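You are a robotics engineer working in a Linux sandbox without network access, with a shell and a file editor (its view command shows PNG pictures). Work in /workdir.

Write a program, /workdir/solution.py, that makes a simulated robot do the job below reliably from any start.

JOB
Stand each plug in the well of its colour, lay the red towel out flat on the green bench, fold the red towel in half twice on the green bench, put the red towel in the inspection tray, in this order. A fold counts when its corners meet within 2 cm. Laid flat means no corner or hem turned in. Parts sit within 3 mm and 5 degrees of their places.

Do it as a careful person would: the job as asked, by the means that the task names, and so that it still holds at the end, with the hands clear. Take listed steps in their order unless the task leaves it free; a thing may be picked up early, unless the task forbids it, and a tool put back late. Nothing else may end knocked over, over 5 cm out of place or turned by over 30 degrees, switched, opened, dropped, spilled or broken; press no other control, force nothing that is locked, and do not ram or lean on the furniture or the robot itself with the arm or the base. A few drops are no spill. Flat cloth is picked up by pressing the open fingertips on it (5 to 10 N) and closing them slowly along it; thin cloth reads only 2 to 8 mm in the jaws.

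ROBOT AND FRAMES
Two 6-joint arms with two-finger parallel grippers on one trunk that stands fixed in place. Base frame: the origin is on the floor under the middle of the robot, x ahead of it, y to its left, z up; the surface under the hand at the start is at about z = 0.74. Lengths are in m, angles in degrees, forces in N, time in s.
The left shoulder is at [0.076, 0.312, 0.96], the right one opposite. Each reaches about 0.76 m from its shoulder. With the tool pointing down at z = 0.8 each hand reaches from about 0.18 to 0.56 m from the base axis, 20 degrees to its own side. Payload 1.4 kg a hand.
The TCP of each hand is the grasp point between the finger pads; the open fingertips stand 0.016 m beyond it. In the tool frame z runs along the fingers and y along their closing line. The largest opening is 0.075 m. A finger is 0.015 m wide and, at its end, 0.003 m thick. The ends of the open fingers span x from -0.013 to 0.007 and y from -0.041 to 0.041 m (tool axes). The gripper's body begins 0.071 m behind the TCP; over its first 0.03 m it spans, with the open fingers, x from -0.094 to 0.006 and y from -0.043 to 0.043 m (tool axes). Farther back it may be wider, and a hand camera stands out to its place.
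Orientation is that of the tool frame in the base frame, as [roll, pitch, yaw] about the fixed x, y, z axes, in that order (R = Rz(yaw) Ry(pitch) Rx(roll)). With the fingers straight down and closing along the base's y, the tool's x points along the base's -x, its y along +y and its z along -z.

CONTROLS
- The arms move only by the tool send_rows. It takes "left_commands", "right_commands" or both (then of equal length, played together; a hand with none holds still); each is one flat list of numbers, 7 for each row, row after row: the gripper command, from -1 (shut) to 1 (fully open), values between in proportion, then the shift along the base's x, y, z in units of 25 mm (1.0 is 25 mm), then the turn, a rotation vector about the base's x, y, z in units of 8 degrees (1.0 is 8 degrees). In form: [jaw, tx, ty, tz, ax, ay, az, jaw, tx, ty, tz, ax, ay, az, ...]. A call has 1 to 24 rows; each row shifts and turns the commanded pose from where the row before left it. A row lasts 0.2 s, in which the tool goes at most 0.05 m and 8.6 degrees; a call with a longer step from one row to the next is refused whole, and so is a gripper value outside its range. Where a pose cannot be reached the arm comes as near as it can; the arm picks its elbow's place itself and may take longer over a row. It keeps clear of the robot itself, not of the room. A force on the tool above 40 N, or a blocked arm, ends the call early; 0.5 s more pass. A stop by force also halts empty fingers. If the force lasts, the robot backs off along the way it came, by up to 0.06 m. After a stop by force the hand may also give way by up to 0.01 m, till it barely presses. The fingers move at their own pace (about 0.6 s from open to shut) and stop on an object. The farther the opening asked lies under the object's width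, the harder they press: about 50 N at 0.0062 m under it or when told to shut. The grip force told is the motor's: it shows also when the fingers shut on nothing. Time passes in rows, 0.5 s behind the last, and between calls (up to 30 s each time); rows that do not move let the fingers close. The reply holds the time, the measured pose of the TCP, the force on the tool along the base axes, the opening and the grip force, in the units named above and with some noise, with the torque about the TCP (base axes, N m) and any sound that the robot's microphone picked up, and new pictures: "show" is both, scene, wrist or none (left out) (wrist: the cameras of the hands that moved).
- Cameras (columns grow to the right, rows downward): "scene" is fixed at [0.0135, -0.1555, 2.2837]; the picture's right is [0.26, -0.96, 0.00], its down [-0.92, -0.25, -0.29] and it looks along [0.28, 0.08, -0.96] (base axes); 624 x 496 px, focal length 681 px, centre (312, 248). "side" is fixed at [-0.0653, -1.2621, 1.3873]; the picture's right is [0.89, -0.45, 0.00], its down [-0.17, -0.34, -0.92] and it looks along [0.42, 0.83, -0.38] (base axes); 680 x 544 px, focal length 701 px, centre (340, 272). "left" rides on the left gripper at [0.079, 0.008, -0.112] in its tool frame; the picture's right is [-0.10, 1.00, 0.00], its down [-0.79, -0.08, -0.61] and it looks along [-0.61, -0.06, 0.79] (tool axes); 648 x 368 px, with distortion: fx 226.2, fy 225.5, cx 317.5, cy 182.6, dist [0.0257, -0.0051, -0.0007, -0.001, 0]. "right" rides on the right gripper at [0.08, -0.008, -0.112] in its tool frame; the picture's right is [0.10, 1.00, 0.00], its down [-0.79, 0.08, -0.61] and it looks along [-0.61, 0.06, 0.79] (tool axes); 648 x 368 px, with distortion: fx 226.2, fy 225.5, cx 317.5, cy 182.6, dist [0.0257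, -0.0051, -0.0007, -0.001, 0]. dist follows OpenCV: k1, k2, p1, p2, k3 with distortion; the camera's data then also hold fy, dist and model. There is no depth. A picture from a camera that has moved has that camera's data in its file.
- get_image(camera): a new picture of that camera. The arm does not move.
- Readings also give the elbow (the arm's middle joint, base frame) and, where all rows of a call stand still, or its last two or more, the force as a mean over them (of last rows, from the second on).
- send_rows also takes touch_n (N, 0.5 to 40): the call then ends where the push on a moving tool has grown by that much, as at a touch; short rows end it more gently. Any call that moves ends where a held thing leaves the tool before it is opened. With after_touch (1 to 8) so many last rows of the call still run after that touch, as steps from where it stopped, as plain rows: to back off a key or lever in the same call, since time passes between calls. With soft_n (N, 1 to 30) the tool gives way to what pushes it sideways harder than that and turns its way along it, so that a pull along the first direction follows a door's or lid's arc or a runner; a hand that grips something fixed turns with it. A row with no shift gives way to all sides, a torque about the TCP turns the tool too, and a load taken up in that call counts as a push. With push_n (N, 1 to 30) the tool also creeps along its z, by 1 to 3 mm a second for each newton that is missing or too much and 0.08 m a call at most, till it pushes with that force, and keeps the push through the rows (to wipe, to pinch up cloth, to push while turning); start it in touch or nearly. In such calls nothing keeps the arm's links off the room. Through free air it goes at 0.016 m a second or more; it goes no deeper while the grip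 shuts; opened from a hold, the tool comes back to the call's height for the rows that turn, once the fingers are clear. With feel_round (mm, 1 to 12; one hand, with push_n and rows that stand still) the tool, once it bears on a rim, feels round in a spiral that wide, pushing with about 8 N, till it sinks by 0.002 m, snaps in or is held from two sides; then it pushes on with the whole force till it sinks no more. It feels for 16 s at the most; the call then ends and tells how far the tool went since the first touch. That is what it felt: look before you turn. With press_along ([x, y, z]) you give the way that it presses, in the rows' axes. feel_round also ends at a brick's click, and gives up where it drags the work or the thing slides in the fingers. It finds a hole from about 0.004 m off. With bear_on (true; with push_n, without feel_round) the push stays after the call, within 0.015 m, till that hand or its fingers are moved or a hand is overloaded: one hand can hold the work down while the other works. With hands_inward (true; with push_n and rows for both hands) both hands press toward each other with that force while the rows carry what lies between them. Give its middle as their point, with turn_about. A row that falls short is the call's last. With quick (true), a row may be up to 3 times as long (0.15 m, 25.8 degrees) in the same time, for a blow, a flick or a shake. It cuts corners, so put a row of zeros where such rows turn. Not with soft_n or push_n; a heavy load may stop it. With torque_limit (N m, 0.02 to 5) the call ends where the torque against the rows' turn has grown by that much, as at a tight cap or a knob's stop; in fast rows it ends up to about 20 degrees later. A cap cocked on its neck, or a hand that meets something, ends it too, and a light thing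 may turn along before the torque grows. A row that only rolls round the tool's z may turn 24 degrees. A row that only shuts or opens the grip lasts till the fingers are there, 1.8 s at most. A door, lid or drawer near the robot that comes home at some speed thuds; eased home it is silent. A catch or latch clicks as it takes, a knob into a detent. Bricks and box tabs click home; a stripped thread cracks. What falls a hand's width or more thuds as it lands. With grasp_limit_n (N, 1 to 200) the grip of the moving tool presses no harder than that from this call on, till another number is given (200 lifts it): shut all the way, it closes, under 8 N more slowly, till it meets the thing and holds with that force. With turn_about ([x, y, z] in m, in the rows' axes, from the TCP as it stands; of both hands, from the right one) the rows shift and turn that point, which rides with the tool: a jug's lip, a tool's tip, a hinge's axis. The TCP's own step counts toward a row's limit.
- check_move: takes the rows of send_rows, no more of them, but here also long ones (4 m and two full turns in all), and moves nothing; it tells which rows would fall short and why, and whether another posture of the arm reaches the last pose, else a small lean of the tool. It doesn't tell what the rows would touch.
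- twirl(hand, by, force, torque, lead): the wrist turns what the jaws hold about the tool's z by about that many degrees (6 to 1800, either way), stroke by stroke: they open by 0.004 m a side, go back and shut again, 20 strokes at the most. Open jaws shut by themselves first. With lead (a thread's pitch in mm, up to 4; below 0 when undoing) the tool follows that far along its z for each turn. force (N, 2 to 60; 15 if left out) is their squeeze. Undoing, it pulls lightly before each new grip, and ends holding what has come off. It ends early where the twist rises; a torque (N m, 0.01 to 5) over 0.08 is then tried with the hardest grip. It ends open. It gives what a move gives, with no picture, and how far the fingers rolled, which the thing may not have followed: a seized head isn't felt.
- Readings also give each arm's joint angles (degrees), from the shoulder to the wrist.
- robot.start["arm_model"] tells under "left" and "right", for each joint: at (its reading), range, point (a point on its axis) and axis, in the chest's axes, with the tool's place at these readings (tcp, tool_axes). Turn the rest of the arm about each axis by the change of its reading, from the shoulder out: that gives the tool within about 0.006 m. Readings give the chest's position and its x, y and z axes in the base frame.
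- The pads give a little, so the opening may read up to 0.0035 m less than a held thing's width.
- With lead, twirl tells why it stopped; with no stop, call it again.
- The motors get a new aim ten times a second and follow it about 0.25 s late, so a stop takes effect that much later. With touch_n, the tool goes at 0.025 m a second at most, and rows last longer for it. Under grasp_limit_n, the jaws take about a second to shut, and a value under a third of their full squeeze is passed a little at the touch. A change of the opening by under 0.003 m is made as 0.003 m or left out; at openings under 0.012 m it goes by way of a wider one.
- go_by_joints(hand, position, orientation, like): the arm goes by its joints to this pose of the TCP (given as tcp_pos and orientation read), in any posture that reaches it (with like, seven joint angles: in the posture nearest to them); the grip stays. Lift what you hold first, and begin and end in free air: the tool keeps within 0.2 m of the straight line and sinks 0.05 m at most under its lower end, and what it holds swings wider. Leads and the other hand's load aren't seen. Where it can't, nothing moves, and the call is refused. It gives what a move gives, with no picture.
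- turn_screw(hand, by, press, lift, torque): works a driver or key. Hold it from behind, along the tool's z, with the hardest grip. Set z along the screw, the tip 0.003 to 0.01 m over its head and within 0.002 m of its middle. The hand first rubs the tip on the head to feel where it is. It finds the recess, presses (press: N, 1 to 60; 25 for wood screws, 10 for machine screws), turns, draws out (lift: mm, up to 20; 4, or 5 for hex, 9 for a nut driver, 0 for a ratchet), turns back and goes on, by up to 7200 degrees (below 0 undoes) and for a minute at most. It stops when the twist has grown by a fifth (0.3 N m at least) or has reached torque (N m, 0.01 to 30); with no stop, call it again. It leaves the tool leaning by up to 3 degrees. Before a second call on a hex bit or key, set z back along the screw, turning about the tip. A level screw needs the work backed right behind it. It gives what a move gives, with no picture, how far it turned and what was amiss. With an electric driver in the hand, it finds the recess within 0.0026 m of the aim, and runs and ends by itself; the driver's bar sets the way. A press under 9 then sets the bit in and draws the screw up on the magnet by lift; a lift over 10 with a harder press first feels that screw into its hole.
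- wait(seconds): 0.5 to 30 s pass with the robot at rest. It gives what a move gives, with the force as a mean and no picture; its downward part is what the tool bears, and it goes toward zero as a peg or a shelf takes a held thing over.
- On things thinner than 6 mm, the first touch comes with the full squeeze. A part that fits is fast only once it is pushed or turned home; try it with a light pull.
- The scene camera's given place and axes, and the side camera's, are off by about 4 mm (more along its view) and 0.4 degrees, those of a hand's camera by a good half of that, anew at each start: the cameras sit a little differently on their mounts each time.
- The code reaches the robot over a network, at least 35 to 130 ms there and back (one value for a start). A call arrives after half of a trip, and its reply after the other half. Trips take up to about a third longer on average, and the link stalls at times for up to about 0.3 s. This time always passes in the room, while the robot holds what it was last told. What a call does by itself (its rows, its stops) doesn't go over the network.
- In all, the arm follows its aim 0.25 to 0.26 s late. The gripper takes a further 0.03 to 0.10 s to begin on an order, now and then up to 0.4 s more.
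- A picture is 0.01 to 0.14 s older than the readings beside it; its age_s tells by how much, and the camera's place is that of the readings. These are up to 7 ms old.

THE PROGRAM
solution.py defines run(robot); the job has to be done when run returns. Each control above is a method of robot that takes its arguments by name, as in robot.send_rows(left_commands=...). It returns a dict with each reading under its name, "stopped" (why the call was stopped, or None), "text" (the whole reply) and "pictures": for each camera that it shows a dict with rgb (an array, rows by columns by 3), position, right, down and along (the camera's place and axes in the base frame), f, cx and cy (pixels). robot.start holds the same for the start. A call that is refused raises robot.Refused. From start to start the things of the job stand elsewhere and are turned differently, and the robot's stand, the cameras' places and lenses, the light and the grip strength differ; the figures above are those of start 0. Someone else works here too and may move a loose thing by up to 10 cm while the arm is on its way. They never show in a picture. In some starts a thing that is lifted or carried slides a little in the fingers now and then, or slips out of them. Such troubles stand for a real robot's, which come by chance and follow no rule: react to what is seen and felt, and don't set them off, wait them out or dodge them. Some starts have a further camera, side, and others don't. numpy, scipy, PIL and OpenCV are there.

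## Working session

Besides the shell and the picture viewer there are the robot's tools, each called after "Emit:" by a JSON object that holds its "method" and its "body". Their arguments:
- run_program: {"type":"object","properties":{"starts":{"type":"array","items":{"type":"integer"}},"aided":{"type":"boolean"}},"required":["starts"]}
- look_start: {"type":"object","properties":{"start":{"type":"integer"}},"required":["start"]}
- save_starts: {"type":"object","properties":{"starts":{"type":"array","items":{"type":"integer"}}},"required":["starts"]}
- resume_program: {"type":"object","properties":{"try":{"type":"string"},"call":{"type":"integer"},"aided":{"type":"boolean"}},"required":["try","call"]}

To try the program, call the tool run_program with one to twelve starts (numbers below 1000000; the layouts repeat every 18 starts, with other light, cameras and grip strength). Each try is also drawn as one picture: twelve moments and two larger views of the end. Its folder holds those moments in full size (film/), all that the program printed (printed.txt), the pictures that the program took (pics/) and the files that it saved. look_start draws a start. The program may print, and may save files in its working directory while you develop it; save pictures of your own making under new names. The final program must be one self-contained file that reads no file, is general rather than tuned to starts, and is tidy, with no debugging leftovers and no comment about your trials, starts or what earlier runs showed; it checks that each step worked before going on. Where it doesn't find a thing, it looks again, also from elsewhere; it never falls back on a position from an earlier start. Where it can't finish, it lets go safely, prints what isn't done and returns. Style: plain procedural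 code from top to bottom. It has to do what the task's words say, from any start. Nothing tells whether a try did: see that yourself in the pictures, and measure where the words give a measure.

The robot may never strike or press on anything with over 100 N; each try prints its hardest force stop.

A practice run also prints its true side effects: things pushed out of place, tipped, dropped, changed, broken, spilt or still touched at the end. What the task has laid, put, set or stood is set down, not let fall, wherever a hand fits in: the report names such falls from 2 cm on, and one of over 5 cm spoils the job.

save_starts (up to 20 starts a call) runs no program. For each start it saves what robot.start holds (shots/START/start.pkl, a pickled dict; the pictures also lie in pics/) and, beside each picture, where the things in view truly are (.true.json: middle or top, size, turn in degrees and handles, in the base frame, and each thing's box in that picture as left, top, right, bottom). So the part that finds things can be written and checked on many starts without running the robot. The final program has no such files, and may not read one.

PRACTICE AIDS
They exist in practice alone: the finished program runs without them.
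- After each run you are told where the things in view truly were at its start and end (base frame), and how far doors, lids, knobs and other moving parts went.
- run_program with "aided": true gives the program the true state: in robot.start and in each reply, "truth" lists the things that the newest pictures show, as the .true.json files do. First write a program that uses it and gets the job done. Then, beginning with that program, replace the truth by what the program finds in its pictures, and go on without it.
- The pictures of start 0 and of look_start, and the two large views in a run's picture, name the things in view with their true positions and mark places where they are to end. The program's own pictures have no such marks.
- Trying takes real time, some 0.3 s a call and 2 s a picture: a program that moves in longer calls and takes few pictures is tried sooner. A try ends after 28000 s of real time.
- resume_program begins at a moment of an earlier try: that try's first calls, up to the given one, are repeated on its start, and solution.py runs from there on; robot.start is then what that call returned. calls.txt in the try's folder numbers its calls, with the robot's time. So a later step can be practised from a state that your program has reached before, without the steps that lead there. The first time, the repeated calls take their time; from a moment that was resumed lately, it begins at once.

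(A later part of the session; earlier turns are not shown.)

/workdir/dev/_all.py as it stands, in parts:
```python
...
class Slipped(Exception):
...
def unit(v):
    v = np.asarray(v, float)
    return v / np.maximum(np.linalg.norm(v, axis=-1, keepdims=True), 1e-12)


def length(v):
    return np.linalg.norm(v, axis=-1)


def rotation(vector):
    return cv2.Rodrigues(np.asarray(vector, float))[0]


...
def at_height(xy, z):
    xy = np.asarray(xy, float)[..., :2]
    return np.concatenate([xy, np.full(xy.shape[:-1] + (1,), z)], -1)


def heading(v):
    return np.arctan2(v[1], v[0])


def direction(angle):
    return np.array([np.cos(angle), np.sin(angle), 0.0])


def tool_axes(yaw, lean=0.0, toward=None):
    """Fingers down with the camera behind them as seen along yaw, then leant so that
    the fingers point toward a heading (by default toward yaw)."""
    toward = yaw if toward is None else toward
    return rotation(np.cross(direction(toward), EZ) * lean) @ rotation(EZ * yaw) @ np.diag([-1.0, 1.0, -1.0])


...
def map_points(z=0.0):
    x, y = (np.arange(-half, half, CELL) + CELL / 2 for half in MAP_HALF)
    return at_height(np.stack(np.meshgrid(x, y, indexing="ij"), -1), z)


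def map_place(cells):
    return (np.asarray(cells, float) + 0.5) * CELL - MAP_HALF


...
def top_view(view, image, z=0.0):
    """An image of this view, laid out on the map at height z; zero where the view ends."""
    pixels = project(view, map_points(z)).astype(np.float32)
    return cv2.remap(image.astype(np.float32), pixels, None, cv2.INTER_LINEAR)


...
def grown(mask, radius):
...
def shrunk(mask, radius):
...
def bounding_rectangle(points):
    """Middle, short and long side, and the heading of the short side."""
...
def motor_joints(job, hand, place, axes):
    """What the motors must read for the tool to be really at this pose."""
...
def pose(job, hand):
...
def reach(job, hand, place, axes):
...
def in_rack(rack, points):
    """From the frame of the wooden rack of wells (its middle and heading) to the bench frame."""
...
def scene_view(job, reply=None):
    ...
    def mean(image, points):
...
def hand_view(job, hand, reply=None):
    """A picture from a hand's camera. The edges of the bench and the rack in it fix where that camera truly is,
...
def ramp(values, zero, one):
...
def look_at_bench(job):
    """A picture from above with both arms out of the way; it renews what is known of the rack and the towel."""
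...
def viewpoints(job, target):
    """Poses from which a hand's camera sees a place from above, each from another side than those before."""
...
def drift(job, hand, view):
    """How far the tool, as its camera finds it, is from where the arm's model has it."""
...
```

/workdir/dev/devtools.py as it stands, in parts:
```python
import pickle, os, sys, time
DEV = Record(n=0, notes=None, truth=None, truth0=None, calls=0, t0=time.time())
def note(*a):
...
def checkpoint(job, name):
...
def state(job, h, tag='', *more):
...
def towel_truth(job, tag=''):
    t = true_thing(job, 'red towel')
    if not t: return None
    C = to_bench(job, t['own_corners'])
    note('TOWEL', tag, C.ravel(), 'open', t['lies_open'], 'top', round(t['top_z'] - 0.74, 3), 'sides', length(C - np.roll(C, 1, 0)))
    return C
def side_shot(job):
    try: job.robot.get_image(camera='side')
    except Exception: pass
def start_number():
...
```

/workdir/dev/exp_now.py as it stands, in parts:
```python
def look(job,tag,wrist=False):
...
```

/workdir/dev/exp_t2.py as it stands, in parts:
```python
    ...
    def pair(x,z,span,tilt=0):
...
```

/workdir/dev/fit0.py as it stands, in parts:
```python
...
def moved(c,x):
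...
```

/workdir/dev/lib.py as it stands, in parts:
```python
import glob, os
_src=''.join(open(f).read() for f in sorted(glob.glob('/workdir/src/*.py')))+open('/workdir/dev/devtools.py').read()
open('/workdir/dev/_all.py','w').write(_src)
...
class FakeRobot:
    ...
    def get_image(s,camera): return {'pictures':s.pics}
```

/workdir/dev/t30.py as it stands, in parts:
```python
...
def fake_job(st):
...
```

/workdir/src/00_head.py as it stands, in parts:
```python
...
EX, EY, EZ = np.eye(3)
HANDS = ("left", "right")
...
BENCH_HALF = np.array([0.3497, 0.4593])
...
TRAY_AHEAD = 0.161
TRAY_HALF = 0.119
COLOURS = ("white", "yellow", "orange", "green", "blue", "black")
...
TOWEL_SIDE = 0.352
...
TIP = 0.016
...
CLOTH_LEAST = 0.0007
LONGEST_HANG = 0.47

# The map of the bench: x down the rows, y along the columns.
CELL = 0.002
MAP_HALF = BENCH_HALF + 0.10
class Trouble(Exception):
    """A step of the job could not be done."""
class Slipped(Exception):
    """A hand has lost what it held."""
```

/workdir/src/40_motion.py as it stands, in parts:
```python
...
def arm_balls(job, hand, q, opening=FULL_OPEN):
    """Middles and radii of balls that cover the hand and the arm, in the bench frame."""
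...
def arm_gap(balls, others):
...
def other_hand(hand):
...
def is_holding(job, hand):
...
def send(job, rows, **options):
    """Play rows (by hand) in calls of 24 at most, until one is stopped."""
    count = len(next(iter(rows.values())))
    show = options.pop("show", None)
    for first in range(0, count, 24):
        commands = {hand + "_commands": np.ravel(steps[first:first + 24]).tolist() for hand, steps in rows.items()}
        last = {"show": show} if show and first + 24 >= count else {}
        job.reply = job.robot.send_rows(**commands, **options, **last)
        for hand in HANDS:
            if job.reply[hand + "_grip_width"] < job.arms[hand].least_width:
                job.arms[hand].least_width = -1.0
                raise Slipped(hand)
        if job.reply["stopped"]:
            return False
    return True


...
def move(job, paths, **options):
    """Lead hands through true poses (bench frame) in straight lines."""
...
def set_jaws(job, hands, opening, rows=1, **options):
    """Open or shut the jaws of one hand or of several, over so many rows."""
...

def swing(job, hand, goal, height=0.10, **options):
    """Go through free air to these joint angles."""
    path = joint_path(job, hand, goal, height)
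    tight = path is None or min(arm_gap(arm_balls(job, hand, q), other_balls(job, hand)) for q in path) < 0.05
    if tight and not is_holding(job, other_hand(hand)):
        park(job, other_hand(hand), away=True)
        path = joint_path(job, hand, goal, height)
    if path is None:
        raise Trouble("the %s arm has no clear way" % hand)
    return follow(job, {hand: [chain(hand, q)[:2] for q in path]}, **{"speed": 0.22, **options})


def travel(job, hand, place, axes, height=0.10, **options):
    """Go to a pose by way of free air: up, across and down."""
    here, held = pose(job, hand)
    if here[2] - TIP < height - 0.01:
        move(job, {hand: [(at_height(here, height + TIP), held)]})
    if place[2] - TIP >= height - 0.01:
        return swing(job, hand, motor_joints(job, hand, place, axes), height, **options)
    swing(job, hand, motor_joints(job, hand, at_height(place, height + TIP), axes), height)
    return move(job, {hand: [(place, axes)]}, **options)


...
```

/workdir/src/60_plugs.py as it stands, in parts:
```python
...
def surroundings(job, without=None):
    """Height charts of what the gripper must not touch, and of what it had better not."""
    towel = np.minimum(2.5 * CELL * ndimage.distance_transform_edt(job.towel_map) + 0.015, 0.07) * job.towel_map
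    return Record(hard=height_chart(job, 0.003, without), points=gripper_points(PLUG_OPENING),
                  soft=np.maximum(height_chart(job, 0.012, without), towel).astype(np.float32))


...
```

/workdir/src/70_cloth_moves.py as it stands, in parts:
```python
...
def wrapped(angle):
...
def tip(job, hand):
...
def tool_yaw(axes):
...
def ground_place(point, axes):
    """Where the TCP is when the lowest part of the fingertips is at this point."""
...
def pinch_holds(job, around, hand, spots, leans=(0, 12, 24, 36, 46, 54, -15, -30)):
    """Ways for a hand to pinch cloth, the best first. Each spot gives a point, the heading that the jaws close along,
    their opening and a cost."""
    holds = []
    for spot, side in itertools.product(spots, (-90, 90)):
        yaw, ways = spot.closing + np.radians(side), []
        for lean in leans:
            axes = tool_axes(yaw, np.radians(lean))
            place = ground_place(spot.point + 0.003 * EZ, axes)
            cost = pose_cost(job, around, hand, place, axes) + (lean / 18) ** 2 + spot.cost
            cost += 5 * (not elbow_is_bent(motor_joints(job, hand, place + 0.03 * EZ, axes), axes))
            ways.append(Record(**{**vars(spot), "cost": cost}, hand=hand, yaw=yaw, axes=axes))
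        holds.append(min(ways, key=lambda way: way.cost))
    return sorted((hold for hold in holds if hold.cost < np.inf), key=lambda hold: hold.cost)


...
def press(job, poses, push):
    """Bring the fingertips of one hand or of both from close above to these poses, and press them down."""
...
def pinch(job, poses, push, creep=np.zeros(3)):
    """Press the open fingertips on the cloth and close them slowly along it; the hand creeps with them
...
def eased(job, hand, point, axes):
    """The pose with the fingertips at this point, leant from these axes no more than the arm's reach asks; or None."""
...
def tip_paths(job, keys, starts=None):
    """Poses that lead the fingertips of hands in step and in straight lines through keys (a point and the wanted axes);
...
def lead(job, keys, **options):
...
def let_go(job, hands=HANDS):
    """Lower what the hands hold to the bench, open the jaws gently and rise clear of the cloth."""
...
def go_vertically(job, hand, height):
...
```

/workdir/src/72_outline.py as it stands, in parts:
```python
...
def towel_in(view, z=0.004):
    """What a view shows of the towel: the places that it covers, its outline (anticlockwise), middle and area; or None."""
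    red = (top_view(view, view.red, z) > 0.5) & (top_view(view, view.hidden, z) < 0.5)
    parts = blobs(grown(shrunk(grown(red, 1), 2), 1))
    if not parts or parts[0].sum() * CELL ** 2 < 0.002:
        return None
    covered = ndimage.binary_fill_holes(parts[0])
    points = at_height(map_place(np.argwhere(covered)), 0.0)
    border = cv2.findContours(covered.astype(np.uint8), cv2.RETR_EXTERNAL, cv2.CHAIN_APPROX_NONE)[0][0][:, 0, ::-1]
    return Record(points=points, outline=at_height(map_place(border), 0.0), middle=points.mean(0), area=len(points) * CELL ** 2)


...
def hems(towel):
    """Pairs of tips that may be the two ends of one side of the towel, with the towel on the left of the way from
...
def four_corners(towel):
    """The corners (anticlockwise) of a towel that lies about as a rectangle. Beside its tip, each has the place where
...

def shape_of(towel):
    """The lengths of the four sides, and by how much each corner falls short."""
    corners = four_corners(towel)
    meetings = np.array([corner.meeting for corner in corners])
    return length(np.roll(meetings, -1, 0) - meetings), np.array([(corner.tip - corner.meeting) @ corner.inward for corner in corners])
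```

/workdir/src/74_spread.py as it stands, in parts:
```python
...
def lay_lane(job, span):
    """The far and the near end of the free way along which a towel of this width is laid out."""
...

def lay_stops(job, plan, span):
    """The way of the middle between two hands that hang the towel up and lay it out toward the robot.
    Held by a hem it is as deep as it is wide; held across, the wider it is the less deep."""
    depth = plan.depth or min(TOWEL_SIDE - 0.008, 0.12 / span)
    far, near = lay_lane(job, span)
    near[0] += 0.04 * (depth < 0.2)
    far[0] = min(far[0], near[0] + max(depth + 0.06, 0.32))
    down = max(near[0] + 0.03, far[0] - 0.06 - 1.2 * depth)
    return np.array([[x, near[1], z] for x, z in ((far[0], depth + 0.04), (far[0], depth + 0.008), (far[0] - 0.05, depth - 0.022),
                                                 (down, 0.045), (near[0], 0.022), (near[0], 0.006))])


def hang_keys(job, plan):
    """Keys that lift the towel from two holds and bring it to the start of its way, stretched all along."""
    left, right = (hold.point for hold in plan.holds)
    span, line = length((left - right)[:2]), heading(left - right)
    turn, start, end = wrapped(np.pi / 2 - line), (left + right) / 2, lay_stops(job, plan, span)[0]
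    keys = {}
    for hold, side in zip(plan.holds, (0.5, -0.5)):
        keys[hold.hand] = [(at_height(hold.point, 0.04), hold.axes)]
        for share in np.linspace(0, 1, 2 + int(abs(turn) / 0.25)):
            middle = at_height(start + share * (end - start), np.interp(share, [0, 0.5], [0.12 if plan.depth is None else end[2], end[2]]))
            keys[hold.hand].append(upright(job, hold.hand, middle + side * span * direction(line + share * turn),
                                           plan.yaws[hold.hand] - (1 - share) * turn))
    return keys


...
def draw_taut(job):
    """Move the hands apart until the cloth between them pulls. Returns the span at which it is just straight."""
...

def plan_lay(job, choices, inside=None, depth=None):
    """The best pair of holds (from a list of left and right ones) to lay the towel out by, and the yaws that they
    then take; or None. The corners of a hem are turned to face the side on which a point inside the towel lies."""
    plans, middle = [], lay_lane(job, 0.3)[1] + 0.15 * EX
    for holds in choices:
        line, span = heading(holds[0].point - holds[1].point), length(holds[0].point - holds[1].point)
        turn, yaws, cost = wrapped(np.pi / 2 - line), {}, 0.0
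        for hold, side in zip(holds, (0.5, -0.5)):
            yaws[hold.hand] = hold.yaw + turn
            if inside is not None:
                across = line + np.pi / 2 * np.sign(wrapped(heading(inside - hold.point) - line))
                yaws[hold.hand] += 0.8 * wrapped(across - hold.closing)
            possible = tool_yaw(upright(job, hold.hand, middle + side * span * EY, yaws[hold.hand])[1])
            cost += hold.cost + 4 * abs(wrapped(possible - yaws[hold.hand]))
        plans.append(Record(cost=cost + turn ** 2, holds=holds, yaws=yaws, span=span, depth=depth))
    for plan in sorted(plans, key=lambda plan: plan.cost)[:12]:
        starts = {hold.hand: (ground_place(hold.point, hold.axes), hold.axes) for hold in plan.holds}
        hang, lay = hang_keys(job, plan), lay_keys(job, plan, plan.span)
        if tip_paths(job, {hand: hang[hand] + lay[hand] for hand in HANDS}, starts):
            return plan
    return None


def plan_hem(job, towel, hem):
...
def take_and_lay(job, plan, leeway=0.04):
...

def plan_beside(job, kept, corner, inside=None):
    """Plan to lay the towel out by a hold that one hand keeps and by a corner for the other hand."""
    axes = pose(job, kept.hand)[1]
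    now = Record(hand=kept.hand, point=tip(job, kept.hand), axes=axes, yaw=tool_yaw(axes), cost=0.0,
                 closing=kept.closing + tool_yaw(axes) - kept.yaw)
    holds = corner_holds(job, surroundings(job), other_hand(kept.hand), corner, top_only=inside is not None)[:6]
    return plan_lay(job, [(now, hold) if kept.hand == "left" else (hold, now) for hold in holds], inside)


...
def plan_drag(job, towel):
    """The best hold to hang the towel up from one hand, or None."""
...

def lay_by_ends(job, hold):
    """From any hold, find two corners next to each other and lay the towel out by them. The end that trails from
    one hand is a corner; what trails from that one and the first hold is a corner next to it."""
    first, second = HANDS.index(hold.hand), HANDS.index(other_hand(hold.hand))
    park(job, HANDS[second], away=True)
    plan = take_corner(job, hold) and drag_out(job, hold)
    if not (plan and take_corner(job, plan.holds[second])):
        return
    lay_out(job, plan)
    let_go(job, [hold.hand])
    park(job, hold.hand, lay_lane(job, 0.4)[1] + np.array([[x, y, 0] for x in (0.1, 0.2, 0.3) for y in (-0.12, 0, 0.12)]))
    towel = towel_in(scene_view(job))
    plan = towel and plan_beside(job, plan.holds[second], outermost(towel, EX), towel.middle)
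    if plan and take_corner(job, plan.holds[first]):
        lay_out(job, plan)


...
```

```bash
cd /workdir; python3 - <<'E'
import re
def sub(path,a,b,cnt=1):
    s=open(path).read(); assert a in s,(path,a); open(path,'w').write(s.replace(a,b) if cnt==0 else s.replace(a,b,cnt))
# swing / travel: leave the other hand alone when both work together
sub('src/40_motion.py','''def swing(job, hand, goal, height=0.10, **options):
    """Go through free air to these joint angles."""''','''def swing(job, hand, goal, height=0.10, beside=False, **options):
    """Go through free air to these joint angles. The other arm makes way, unless this one is to work beside it."""''')
sub('src/40_motion.py',"if tight and not is_holding(job, other_hand(hand)):","if tight and not beside and not is_holding(job, other_hand(hand)):")
sub('src/40_motion.py','def travel(job, hand, place, axes, height=0.10, **options):','def travel(job, hand, place, axes, height=0.10, beside=False, **options):')
sub('src/40_motion.py','return swing(job, hand, motor_joints(job, hand, place, axes), height, **options)','return swing(job, hand, motor_joints(job, hand, place, axes), height, beside, **options)')
sub('src/40_motion.py','at_height(place, height + TIP), axes), height)','at_height(place, height + TIP), axes), height, beside)')
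sub('src/60_plugs.py','''    """Height charts of what the gripper must not touch, and of what it had better not."""
    towel = np.minimum(2.5 * CELL * ndimage.distance_transform_edt(job.towel_map) + 0.015, 0.07) * job.towel_map
''','''    """Height charts of what the gripper must not touch, and of what it had better not: without one plug, or else
    without the towel."""
    towel = np.minimum(2.5 * CELL * ndimage.distance_transform_edt(job.towel_map) + 0.015, 0.07) * job.towel_map * bool(without)
''')
sub('src/74_spread.py','''def lay_stops(job, plan, span):''','''def lay_stops(job, span):''')
sub('src/74_spread.py','depth = plan.depth or min(','depth = min(')
sub('src/74_spread.py','    near[0] += 0.04 * (depth < 0.2)\n','')
sub('src/74_spread.py','lay_stops(job, plan, span)','lay_stops(job, span)',0)
sub('src/74_spread.py','[0.12 if plan.depth is None else end[2], end[2]]','[0.12, end[2]]')
sub('src/74_spread.py','inside=None, depth=None):','inside=None):')
sub('src/74_spread.py',', span=span, depth=depth))',', span=span))')
sub('src/70_cloth_moves.py','''    for spot, side in itertools.product(spots, (-90, 90)):
''','''    on_bench = [spot for spot in spots if np.all(np.abs(spot.point[:2]) < BENCH_HALF - spot.opening / 2)]
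    for spot, side in itertools.product(on_bench, (-90, 90)):
''')
sub('src/72_outline.py','return Record(points=points, outline=','return Record(covered=covered, points=points, outline=')
sub('src/72_outline.py',''' middle=points.mean(0), area=len(points) * CELL ** 2)''','''
                  middle=points.mean(0), area=len(points) * CELL ** 2)''')
s=open('src/72_outline.py').read()
s=s[:s.index('def shape_of')]+'''def sides_of(towel):
    """The near, right, far and left side of a towel that lies about as a rectangle: the middle, the way inward and the length."""
    corners = four_corners(towel)
    sides = [Record(tip=(a.meeting + b.meeting) / 2, inward=unit(np.cross(EZ, b.meeting - a.meeting)), span=length(b.meeting - a.meeting))
             for a, b in zip(corners, corners[1:] + corners[:1])]
    near = int(np.argmax([side.inward[0] for side in sides]))
    return sides[near:] + sides[:near]


def fills_rectangle(towel):
    _, short, long, _ = bounding_rectangle(towel.outline)
    return towel.area > 0.82 * short * long


def has_shape(towel, folds):
    """Whether the outline is that of the towel laid flat and folded in half so many times."""
    if not fills_rectangle(towel):
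        return False
    spans = np.sort([side.span for side in sides_of(towel)])
    missing = max((corner.tip - corner.meeting) @ corner.inward for corner in four_corners(towel))
    note("SHAPE", folds, round(towel.area / TOWEL_SIDE ** 2, 3), spans * 1000, missing * 1000)  #DEV
    over = spans - TOWEL_SIDE * np.where(np.arange(4) < 2 * folds, 0.5, 1.0)
    return (over.min() > -0.015 and over.max() < 0.012 + 0.004 * folds and missing < 0.0125 + 0.004 * folds
            and towel.area > (0.955 - 0.04 * folds) * TOWEL_SIDE ** 2 / 2 ** folds)


def shows_towel(view, towel):
    """Whether a hand's view shows the towel where it was."""
    near = length(map_points()[..., :2] - view.tool[0][:2]) < 0.16
    seen = near & (top_view(view, 1 - view.hidden, 0.006) > 0.99)
    wrong = seen & np.where(top_view(view, view.red, 0.006) > 0.5, ~grown(towel.covered, 6), shrunk(towel.covered, 6))
    note("  wrong", round(wrong.sum() * CELL ** 2 * 1e4, 1))  #DEV
    return wrong.sum() * CELL ** 2 < 0.0015


def find_towel(job):
    """The towel as the scene camera shows it, or else as a hand's camera does."""
    towel = towel_in(look_at_bench(job))
    towel_truth(job, "look"); side_shot(job)  #DEV
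    for x, y in itertools.product((-0.25, 0.0), (0.0, 0.3, -0.3)):
        point = None if towel else next(viewpoints(job, np.array([x, y, 0.0])), None)
        if point:
            travel(job, point.hand, point.place, point.axes, rest=1)
            towel = towel_in(scene_view(job)) or towel_in(hand_view(job, point.hand))
    if towel is None:
        raise Trouble("the towel was not found")
    return towel
'''
open('src/72_outline.py','w').write(s)
open('src/75_slide.py','w').write('''

# ---------------------------------------------------------------- sliding the towel along the bench

def approach(job, towel, poses, opening):
    """Bring hands above these poses and look. Returns the poses less the arms' drift; None if the towel has moved."""
    middle, found = np.mean([place for place, _ in poses.values()], 0), {}
    for hand, (place, axes) in poses.items():
        job.arms[hand].opening = opening
        apart = unit(place - middle) * max(0.11 - length(place - middle), 0)
        travel(job, hand, place + apart + 0.06 * EZ, axes, beside=bool(found), rest=1)
        view = hand_view(job, hand)
        if not shows_towel(view, towel):
            return None
        found[hand] = place - at_height(drift(job, hand, view), 0.0), axes
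    return found


def on_floor(place, axes, floor=0.0):
    """This pose, raised or lowered until the lowest part of the sliding fingertips is at the floor's height."""
    lowest = min(axes[2] @ [x, side * SLIDE_OPENING / 2, TIP] for x in (-0.010, 0.006) for side in (-1, 1))
    return at_height(place, floor - lowest), axes


def plan_slide(job, points, anchor, stops):
    """Plan for hands to press on points of the towel and slide it, so that an anchor on it goes through stops;
    each is a place and the turn since the start. None if that cannot be done."""
    stops = np.array([np.r_[place[:2], turn] for place, turn in [(anchor, 0.0)] + stops])
    steps = np.vstack([stops[:1]] + [np.linspace(a, b, 2 + int(abs(b[2] - a[2]) / 0.25))[1:] for a, b in zip(stops, stops[1:])])
    choices = {hand: [] for hand in points}
    for hand, yaw in itertools.product(points, np.radians([0, 30, -30, 60, -60, 90, -90])):
        keys = [(at_height(step, 0.004) + rotation(EZ * step[2]) @ at_height(points[hand] - anchor, 0.0), tool_axes(yaw + step[2]))
                for step in steps]
        poses = list(itertools.takewhile(bool, (eased(job, hand, *key) for key in keys)))
        leans = np.arccos(np.minimum([-axes[2, 2] for _, axes in poses], 1))
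        if len(poses) == len(keys) and leans.max() < 0.9:
            choices[hand].append(Record(cost=abs(yaw) + 3 * leans.mean() + 3 * np.ptp(leans), keys=keys, start=poses[0]))
    for ways in sorted(itertools.product(*choices.values()), key=lambda ways: sum(way.cost for way in ways))[:8]:
        starts = {hand: way.start for hand, way in zip(points, ways)}
        paths = tip_paths(job, {hand: way.keys for hand, way in zip(points, ways)}, starts)
        if paths:
            return Record(cost=sum(way.cost for way in ways), starts=starts, paths=paths)
    return None


def slide(job, towel, plan):
    """Carry out a plan to slide the towel. True if that was done."""
    poses = plan and approach(job, towel, {hand: on_floor(*start) for hand, start in plan.starts.items()}, SLIDE_OPENING)
    if not poses:
        return False
    press(job, poses, LIGHT_PUSH)
    floors = {hand: pose(job, hand)[0][2] - poses[hand][0][2] for hand in poses}
    note("slide", plan.cost, floors)  #DEV
    done = move(job, {hand: [on_floor(*step, floors[hand]) for step in plan.paths[hand]] for hand in poses},
                speed=0.06, push_n=LIGHT_PUSH, press_along=[0, 0, -1])
    [state(job, hand, "slid") for hand in poses]  #DEV
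    for hand in poses:
        go_vertically(job, hand, 0.06)
    return done


def towel_home(job):
    """Where the middle of the towel lies best while it is flat."""
    return lay_lane(job, TOWEL_SIDE)[1] + 0.16 * EX


def plan_comb(job, towel, hands, over, then):
    """Plan to push the towel's near side over the edge of the bench, where whatever is turned in falls open, and to
    draw it back. The stops that follow are for the middle of the far side, with turns from square to the bench."""
    near, _, far, _ = sides_of(towel)
    lane, square = lay_lane(job, TOWEL_SIDE)[1], -heading(near.inward)
    middle = near.tip + (lane[0] + BENCH_HALF[0] + over) * near.inward
    aside = np.cross(EZ, near.inward) * (near.span / 2 - 0.06) * (len(hands) - 1)
    depth = rotation(EZ * square) @ (far.tip - near.tip)
    y = np.clip(near.tip[1], lane[1] - 0.04, lane[1] + 0.04)
    pushed = np.array([-BENCH_HALF[0] - over, y, 0.0]) + depth
    stops = [(pushed + (over + 0.03) * EX, 0.0), (pushed, 0.0), (pushed + (over + 0.04) * EX, 0.0)] + then
    return plan_slide(job, {hand: middle + side * aside for hand, side in zip(hands, (1, -1))}, far.tip,
                      [(place, square + turn) for place, turn in stops])


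def is_spread(towel):
    """Whether the towel lies open but for a strip or a corner."""
    return towel.area > 0.7 * TOWEL_SIDE ** 2 and fills_rectangle(towel)


def plan_hem_lay(job, towel):
    plans = [(hem, plan_hem(job, towel, hem)) for hem in hems(towel)[:4] if hem.cost < 6]
    return min(((2 * hem.cost + 0.3 * plan.cost, plan) for hem, plan in plans if plan), key=lambda pair: pair[0], default=(0, None))[1]


def flatten(job):
    """Lay the towel out and comb its near hem, until it is seen to lie flat."""
    combed, hem_lays = False, 0
    for _ in range(24):
        towel = find_towel(job)
        checkpoint(job, "s%d" % DEV.calls)  #DEV
        if combed and has_shape(towel, 0):
            return
        try:
            if is_spread(towel) and not combed:
                near, _, far, _ = sides_of(towel)
                over = np.clip(TOWEL_SIDE + 0.015 - length(far.tip - near.tip), 0.05, 0.075)
                plan = plan_comb(job, towel, HANDS, over, [(towel_home(job) + TOWEL_SIDE / 2 * EX, 0.0)])
                note("COMB", over, plan and plan.cost)  #DEV
                combed = slide(job, towel, plan) or plan is None
                continue
            combed = False
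            plan = plan_hem_lay(job, towel) if hem_lays < 3 and towel.area > 0.55 * TOWEL_SIDE ** 2 else None
            hem_lays = hem_lays + 1 if plan else 0
            note("BY HEM" if plan else "DRAG")  #DEV
            if plan:
                take_and_lay(job, plan)
            else:
                lay_by_ends(job, towel)
        except (Slipped, Trouble) as trouble:
            print("Starting again with the towel:", trouble)
            note("SLIPPED", repr(trouble))  #DEV
        let_go(job)
    raise Trouble("the towel would not lie flat")
''')
sub('src/74_spread.py','''def lay_by_ends(job, hold):''','''def lay_by_ends(job, towel):''')
sub('src/74_spread.py','''    first, second = HANDS.index(hold.hand)''','''    hold = plan_drag(job, towel)
    if hold is None:
        raise Trouble("no edge of the towel can be reached")
    first, second = HANDS.index(hold.hand)''')
sub('src/00_head.py','LONGEST_HANG = 0.47\n','LONGEST_HANG = 0.47\nLIGHT_PUSH = 4.0\nSLIDE_OPENING = 0.070\n')
sub('src/40_motion.py','raise Slipped(hand)','raise Slipped("it slipped out of the %s hand" % hand)')
open('src/76_fold.py','w').write('''

# ---------------------------------------------------------------- folding the towel and putting it away

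PLEATS = (Record(opening=0.030, inset=0.014, shift=0.002, least=CLOTH_LEAST),
          Record(opening=0.060, inset=0.020, shift=0.004, least=CLOTH_LEAST))


def pleat_holds(job, around, hand, point, closing, opening):
    """Ways to pinch up a pleat across a line through a point, with all leans that will do."""
    spot = Record(point=point, closing=heading(closing), opening=opening, cost=0.0)
    return [hold for lean in (0, 12, 22, 30, 38, 46, 54, -15, -30) for hold in pinch_holds(job, around, hand, [spot], [lean])]


def hold_pose(hold):
    return ground_place(hold.point, hold.axes), hold.axes


def carry_keys(holds, way, stops, span=0.0):
    """Keys that lift a pleat to the first stop's height, turn it square to a way, and lead its middle through the stops."""
    turned = rotation(EZ * wrapped(2 * (heading(way) - holds[0].closing)) / 2)
    middle = np.mean([hold.point for hold in holds], 0)
    return {hold.hand: [(at_height(hold.point, 0.04), hold.axes), (at_height(hold.point, stops[0][2]), hold.axes)]
            + [(stop + turned @ unit(hold.point - middle) * span / 2, turned @ hold.axes) for stop in stops] for hold in holds}


def best_carry(job, choices, way, stops):
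    """The best plan to lead a pleat through stops, from choices of holds for one hand or for both; or None."""
    plans = []
    for holds in choices:
        keys = carry_keys(holds, way, stops, length(holds[0].point - holds[-1].point))
        strain = sum(ramp(reach(job, hand, point - TIP * axes[:, 2], axes), 6, -30) for hand in keys for point, axes in keys[hand][1::2])
        balls = [arm_balls(job, hold.hand, motor_joints(job, hold.hand, *hold_pose(hold)), hold.opening) for hold in holds]
        gap = arm_gap(*balls) if len(balls) == 2 else 1.0
        if gap > 0.012:
            plans.append(Record(cost=sum(hold.cost for hold in holds) + 6 * strain + 8 * ramp(gap, 0.04, 0.012),
                                holds=holds, way=way, stops=stops, keys=keys))
    return next((plan for plan in sorted(plans, key=lambda plan: plan.cost)[:40]
                 if tip_paths(job, plan.keys, {hold.hand: hold_pose(hold) for hold in plan.holds})), None)


def take_pleats(job, towel, holds, creep=np.zeros(3)):
    """Pinch up the pleats of these holds; a hand that misses tries again. True if each hand has its pleat."""
    poses = approach(job, towel, {hold.hand: hold_pose(hold) for hold in holds}, holds[0].opening)
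    for _ in range(3 if poses else 0):
        empty = {hand: poses[hand] for hand in poses if not is_holding(job, hand)}
        set_jaws(job, list(empty), holds[0].opening)
        if pinch(job, empty, LIGHT_PUSH + 1, creep):
            for hold in holds:
                hold.point = tip(job, hold.hand)
            return True
    return False


def carry(job, plan, wipe):
    """Lift the pleats that the hands hold, lead them through a plan's stops and let go. The opened fingers wipe on
    along the way, which lays the pleat down."""
    hands = [hold.hand for hold in plan.holds]
    lead(job, {hand: keys[:2] for hand, keys in carry_keys(plan.holds, plan.way, plan.stops).items()}, speed=0.08, rest=1)
    keys = carry_keys(plan.holds, plan.way, plan.stops, draw_taut(job) if len(hands) == 2 else 0.0)
    lead(job, {hand: keys[hand][2:3] for hand in hands}, speed=0.08, rest=5)
    side_shot(job, True); towel_truth(job, "hanging")  #DEV
    lead(job, {hand: keys[hand][3:] for hand in hands}, speed=0.08, rest=1)
    side_shot(job, True); towel_truth(job, "laid")  #DEV
    set_jaws(job, hands, 0.02, rows=2)
    ends = {hand: pose(job, hand) for hand in hands}
    move(job, {hand: [(place + wipe * plan.way + rise * EZ, axes) for rise in (0.0, 0.07)] for hand, (place, axes) in ends.items()}, speed=0.06)


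def fold_sides(towel, folds):
    """The two sides whose middles the next fold joins, the left one first."""
    sides = sides_of(towel)
    first = 1 if folds == 0 or sides[1].span + sides[3].span > sides[0].span + sides[2].span else 0
    return sorted(sides[first::2], key=lambda side: side.inward[1])


def plan_fold(job, towel, folds):
    """Both hands lift the towel by the line of the fold, so that it hangs in half, and lay it down away from the robot."""
    around, pleat, sides = surroundings(job), PLEATS[folds], fold_sides(towel, folds)
    ahead = unit(np.cross(sides[0].tip - sides[1].tip, EZ))
    choices = itertools.product(*(pleat_holds(job, around, hand, side.tip + pleat.inset * side.inward - pleat.shift * ahead, ahead, pleat.opening)
                                  for hand, side in zip(HANDS, sides)))
    start, depth = lay_lane(job, TOWEL_SIDE)[1], (TOWEL_SIDE - pleat.opening) / 2
    stops = ((0.0, depth + 0.035), (0.0, depth + 0.012), (0.05, depth - 0.012), (0.17, 0.04), (0.21, 0.02), (0.21, 0.012))
    return best_carry(job, choices, EX, [at_height(start + gone * EX, height) for gone, height in stops])


def plan_turn(job, towel):
    """Plan to comb the hems of the half towel, and to turn it so that its long sides lie to the left and the right."""
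    plans = []
    for turn in np.radians([90, -90, 75, -75, 60, -60]):
        middle = towel_home(job) - 0.015 * EX
        plan = plan_comb(job, towel, HANDS, 0.04, [(middle + TOWEL_SIDE / 4 * direction(angle), angle) for angle in np.linspace(0, turn, 7)])
        if plan:
            plans.append((plan.cost - 6 * abs(turn), plan))
    return min(plans, key=lambda pair: pair[0], default=(0, None))[1]


def plan_entry(job, towel):
    """Plan to comb the hems of the folded towel, and to bring it beside the tray with its last fold toward that."""
    way = rotation(EZ * job.rack[2]) @ -EY
    entry = in_rack(job.rack, [TRAY_AHEAD, TRAY_HALF + 0.07, 0.0])
    middle = towel_home(job) - 0.05 * EX
    turned = [(middle + TOWEL_SIDE / 4 * direction(angle), angle) for angle in np.linspace(0, heading(way), 4)]
    return plan_comb(job, towel, ["right"], 0.04, turned + [(entry - 0.02 * way, heading(way))])


def plan_tray(job, towel):
    """One hand takes the folded edge that faces the tray, and draws the towel in over the rim."""
    around, side = surroundings(job), sides_of(towel)[1]
    way, depth = rotation(EZ * job.rack[2]) @ -EY, 2 * (towel.middle - side.tip) @ side.inward
    end = in_rack(job.rack, [TRAY_AHEAD, 0.0, 0.0]) + (depth / 2 - 0.030) * way
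    stops = [at_height(end - back * way, z) for back, z in ((0.22, 0.07), (0.10, 0.07), (0.03, 0.045), (0.0, 0.028), (0.0, 0.018))]
    choices = [[hold] for hand in HANDS for hold in pleat_holds(job, around, hand, side.tip + 0.008 * side.inward, side.inward, 0.044)]
    return best_carry(job, choices, way, stops)


def is_in_tray(job, towel):
    local = (towel.outline - in_rack(job.rack, [TRAY_AHEAD, 0.0, 0.0])) @ rotation(EZ * job.rack[2])
    return np.abs(local).max() < TRAY_HALF + 0.004


def fold(job, towel, folds):
    plan = plan_fold(job, towel, folds)
    note("FOLD", folds, plan and (plan.cost, [(h.point, round(np.degrees(wrapped(h.yaw))), round(np.degrees(np.arccos(min(1, -h.axes[2, 2]))))) for h in plan.holds]))  #DEV
    if plan is None:
        raise Trouble("the towel cannot be folded where it lies")
    if not take_pleats(job, towel, plan.holds):
        return False
    carry(job, plan, 0.025)
    return True


def draw_into_tray(job, towel):
    plan = plan_tray(job, towel)
    if plan is None:
        raise Trouble("the towel cannot be drawn into the tray from where it lies")
    if not take_pleats(job, towel, plan.holds, 0.5 * sides_of(towel)[1].inward):
        return False
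    carry(job, plan, 0.008)
    return True


def fold_and_put_away(job, first=0):
    """From flat, go through the steps for as long as the towel keeps the shape that it should have. True if it ends in the tray."""
    steps = [(0, lambda towel: fold(job, towel, 0)),
             (1, lambda towel: slide(job, towel, plan_turn(job, towel))),
             (1, lambda towel: fold(job, towel, 1)),
             (2, lambda towel: slide(job, towel, plan_entry(job, towel))),
             (2, lambda towel: draw_into_tray(job, towel))]
    for index, (folds, step) in list(enumerate(steps))[first:]:
        for _ in range(3):
            towel = find_towel(job)
            checkpoint(job, "f%d" % index)  #DEV
            if not has_shape(towel, folds) and not DEV.force:
                return False
            done = step(towel)
            let_go(job)
            if done:
                break
        else:
            return False
    towel = find_towel(job)
    checkpoint(job, "end")  #DEV
    return has_shape(towel, 2) and is_in_tray(job, towel)
''')
sub('dev/devtools.py','''def side_shot(job):
    try: job.robot.get_image(camera='side')
    except Exception: pass''','''def side_shot(job, must=False):
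    if not DEV.truth0: return
    if 'side' in job.robot.start['pictures'] or DEV.side: job.robot.get_image(camera='side')
    elif must: job.robot.get_image(camera='scene')''')
sub('dev/devtools.py','calls=0, t0','calls=0, force=False, side=False, t0')
sub('dev/devtools.py',"'sides', length(C - np.roll(C, 1, 0)))","'gaps', np.array([length(a - b) for a, b in itertools.combinations(C, 2)]).round(3) * 1000)")
E
cd dev; cat > t41.py <<'E'
from t30 import *
import time,sys
def rect(mid,half,yaw=0.0):
    P=map_points(); Lc=(P-at_height(mid,0))@rotation(EZ*yaw); cov=np.all(np.abs(Lc[...,:2])<half,-1)
    border=cv2.findContours(cov.astype(np.uint8),cv2.RETR_EXTERNAL,cv2.CHAIN_APPROX_NONE)[0][0][:,0,::-1]
    return Record(covered=cov,points=P[cov],outline=at_height(map_place(border),0.0),middle=P[cov].mean(0),area=cov.sum()*CELL**2)
lean=lambda a:int(np.degrees(np.arccos(min(1,-a[2,2]))))
def ss(p): return p and (round(float(p.cost),1),[(h[0],int(np.degrees(wrapped(tool_yaw(P[0][1])))),int(np.degrees(wrapped(tool_yaw(P[-1][1])-tool_yaw(P[0][1])))),[lean(s[1]) for s in P[::max(1,len(P)//6)]],len(P)) for h,P in p.paths.items()])
def sc(job,p): return p and (round(float(p.cost),1),[(h.hand[0],int(np.degrees(wrapped(h.yaw))),[lean(eased(job,h.hand,*k)[1]) for k in p.keys[h.hand][::2]+p.keys[h.hand][-1:]]) for h in p.holds])
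if __name__=='__main__':
  for st in map(int,sys.argv[1:]):
    job=fake_job(st); job.seated=set(COLOURS); H=towel_home(job); near=lay_lane(job,0.352)[1]; L=0.352; t=time.time()
    print(st,'comb',ss(plan_comb(job,rect(near+0.15*EX,[0.16,L/2]),HANDS,0.05,[(H+L/2*EX,0.0)])))
    print('   F1',sc(job,plan_fold(job,rect(H,[L/2,L/2]),0)))
    p=plan_turn(job,rect(near+0.135*EX,[L/4,L/2])); print('   turn',ss(p))
    if p:
        P=p.paths; d=P['left'][-1][0]+TIP*P['left'][-1][1][:,2]-P['right'][-1][0]-TIP*P['right'][-1][1][:,2]; yaw=heading(d)-np.pi/2
        print('   F2',round(np.degrees(yaw)),sc(job,plan_fold(job,rect(H-0.015*EX,[L/4,L/2],yaw),1)))
    print('   entry',ss(plan_entry(job,rect(near+0.135*EX,[L/4,L/4]))))
    print('   tray',sc(job,plan_tray(job,rect(in_rack(job.rack,[TRAY_AHEAD,TRAY_HALF+0.09+L/4,0]),[L/4,L/4]))),round(time.time()-t))
E
python3 t41.py 5 6 14 17 2>&1 | cut -c1-220
```

```text
5 comb (0.0, [('l', 0, 0, [0, 0, 0, 0, 0, 0, 0, 0, 0, 0], 10), ('r', 0, 0, [0, 0, 0, 0, 0, 0, 0, 0, 0, 0], 10)])
   F1 (0.7, [('l', -89, [0, 0, 0, 0, 0]), ('r', 90, [0, 0, 0, 0, 0])])
   turn (1.9, [('l', 0, -88, [0, 0, 0, 0, 7, 15, 19], 37), ('r', 29, -90, [0, 0, 0, 0, 0, 0, 0], 37)])
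   F2 -90 (9.6, [('l', -89, [21, 21, 21, 21, 21]), ('r', -89, [29, 37, 29, 29, 29])])
   entry (0.7, [('r', 30, -90, [3, 0, 0, 0, 0, 0], 36)])
   tray (0.5, [('r', 0, [11, 11, 11, 11, 11])]) 3
6 comb (2.0, [('l', 0, 0, [0, 0, 10, 12, 4, 0], 12), ('r', 0, 0, [0, 0, 10, 12, 4, 0], 12)])
   F1 (0.6, [('l', -90, [0, 0, 0, 0, 0]), ('r', 90, [0, 0, 0, 0, 0])])
   turn (2.5, [('l', 0, -89, [0, 16, 0, 0, 1, 7, 11], 38), ('r', 29, -90, [0, 16, 0, 0, 0, 0, 0], 38)])
   F2 -90 (10.4, [('l', -90, [29, 29, 29, 29, 29]), ('r', 90, [38, 38, 38, 38, 38])])
   entry (1.4, [('r', 29, -89, [0, 5, 0, 0, 0, 0, 0], 35)])
   tray (0.1, [('r', 0, [0, 0, 0, 0, 0])]) 3
14 comb (1.3, [('l', 0, 0, [0, 0, 4, 8, 12, 9, 6, 3, 0, 0], 10), ('r', 0, 0, [3, 3, 2, 4, 8, 9, 4, 5, 7, 7], 10)])
   F1 (2.3, [('l', 90, [0, 0, 0, 0, 0]), ('r', 90, [21, 21, 21, 21, 21])])
   turn (4.9, [('l', 0, 90, [0, 12, 0, 0, 0, 0, 0], 35), ('r', -29, 87, [7, 8, 7, 15, 23, 33, 43], 35)])
   F2 90 (7.0, [('l', 90, [29, 29, 29, 29, 29]), ('r', 90, [29, 29, 29, 36, 36])])
   entry None
   tray (3.4, [('r', 0, [29, 29, 29, 26, 26])]) 3
17 comb (0.0, [('l', 0, 0, [0, 0, 0, 0, 0, 0, 0, 0, 0, 0, 0], 11), ('r', 0, 0, [0, 0, 0, 0, 0, 0, 0, 0, 0, 0, 0], 11)])
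   F1 (2.0, [('l', 90, [0, 0, 0, 4, 4]), ('r', -89, [0, 0, 0, 4, 4])])
   turn (2.0, [('l', 0, 75, [0, 0, 0, 0, 0, 0, 0, 0], 29), ('r', 0, 71, [0, 0, 0, 0, 9, 17, 22, 27], 29)])
   F2 75 (6.9, [('l', 75, [30, 30, 30, 30, 30]), ('r', 75, [22, 22, 22, 23, 23])])
   entry (1.5, [('r', 30, -89, [11, 0, 7, 7, 3, 3, 6], 34)])
   tray (1.6, [('r', 0, [21, 21, 21, 21, 21])]) 3
```

```bash
cd /workdir; ls src dev | head -120; wc -l src/*; cat dev/build.sh dev/go.sh
```

```text
dev:
_all.py
a.png
all_body.py
b.png
base0.py
build.sh
call.txt
call14.txt
call5.txt
call6.txt
devtools.py
ends.py
exp_cal.py
exp_now.py
exp_p1.py
exp_p2.py
exp_p3.py
exp_t1.py
exp_t2.py
exp_t3.py
exp_t4.py
exp_t5.py
fit0.py
fit1.py
fit2.py
fit3.py
fit4.py
fit5.py
fit6.py
fit7.py
fit8.py
fits.pkl
go.sh
last.sh
lib.py
mk2.py
mk3.py
mkset.py
obs.pkl
pics.py
resume.txt
scenes0.png
scenes1.png
scenes2.png
set.pkl
set2.pkl
set3.pkl
t1.py
t10.py
t10_body.py
t11.py
t12.py
t13.py
t14.py
t15.py
t16.py
t17.py
t18.py
t19.py
t2.py
t20.py
t21.py
t22.py
t23.py
t24.py
t25.py
t26.py
t27.py
t28.py
t29.py
t3.py
t30.py
t31.py
t32.py
t33.py
t34.py
t35.py
t36.py
t37.py
t38.py
t39.py
t3_body.py
t4.py
t40.py
t41.py
t4_body.py
t5.py
t5_body.py
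t6.py
t6_body.py
t7.py
t7_body.py
t8.py
t8_body.py
t9.py
t9_body.py
tl.sh
towel_exp.py
tw.py
wr.py

src:
00_head.py
10_geometry.py
20_arm.py
30_views.py
40_motion.py
50_calibrate.py
55_handles.py
60_plugs.py
62_plug_moves.py
70_cloth_moves.py
72_outline.py
74_spread.py
75_slide.py
76_fold.py
    74 src/00_head.py
   136 src/10_geometry.py
   102 src/20_arm.py
   205 src/30_views.py
   223 src/40_motion.py
   199 src/50_calibrate.py
   181 src/55_handles.py
   118 src/60_plugs.py
   279 src/62_plug_moves.py
   177 src/70_cloth_moves.py
   134 src/72_outline.py
   190 src/74_spread.py
   120 src/75_slide.py
   165 src/76_fold.py
  2303 total
#!/bin/bash
# usage: build.sh [experiment.py]   (dev build)   |   build.sh final
cd /workdir
if [ "$1" == "final" ]; then
  cat src/*.py | grep -v '#DEV$' > solution.py
elif [ -n "$1" ]; then
  cat $(ls src/*.py | grep -v 90_) dev/devtools.py dev/$1 > solution.py
else
  cat src/*.py dev/devtools.py > solution.py
fi
python3 -m py_compile solution.py && wc -l solution.py
#!/bin/bash
# go.sh body.py RUN STATE [CALL] [args]: build an experiment that resumes from that state
cd /workdir; body=$1; run=$2; st=$3; call=$4; shift 4
[ "$call" == "-" ] && call=$(python3 -c "
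import re;print([l.split('call')[1].split()[0] for l in open('runs/$run/notes.txt') if 'CHECKPOINT $st ' in l][-1])")
echo "$run $st $@" >> dev/resume.txt; echo $((call+1)) > dev/call${run##*start}.txt
cat dev/towel_exp.py dev/$body > dev/exp_now.py; dev/build.sh exp_now.py; echo resume $run call $call
```

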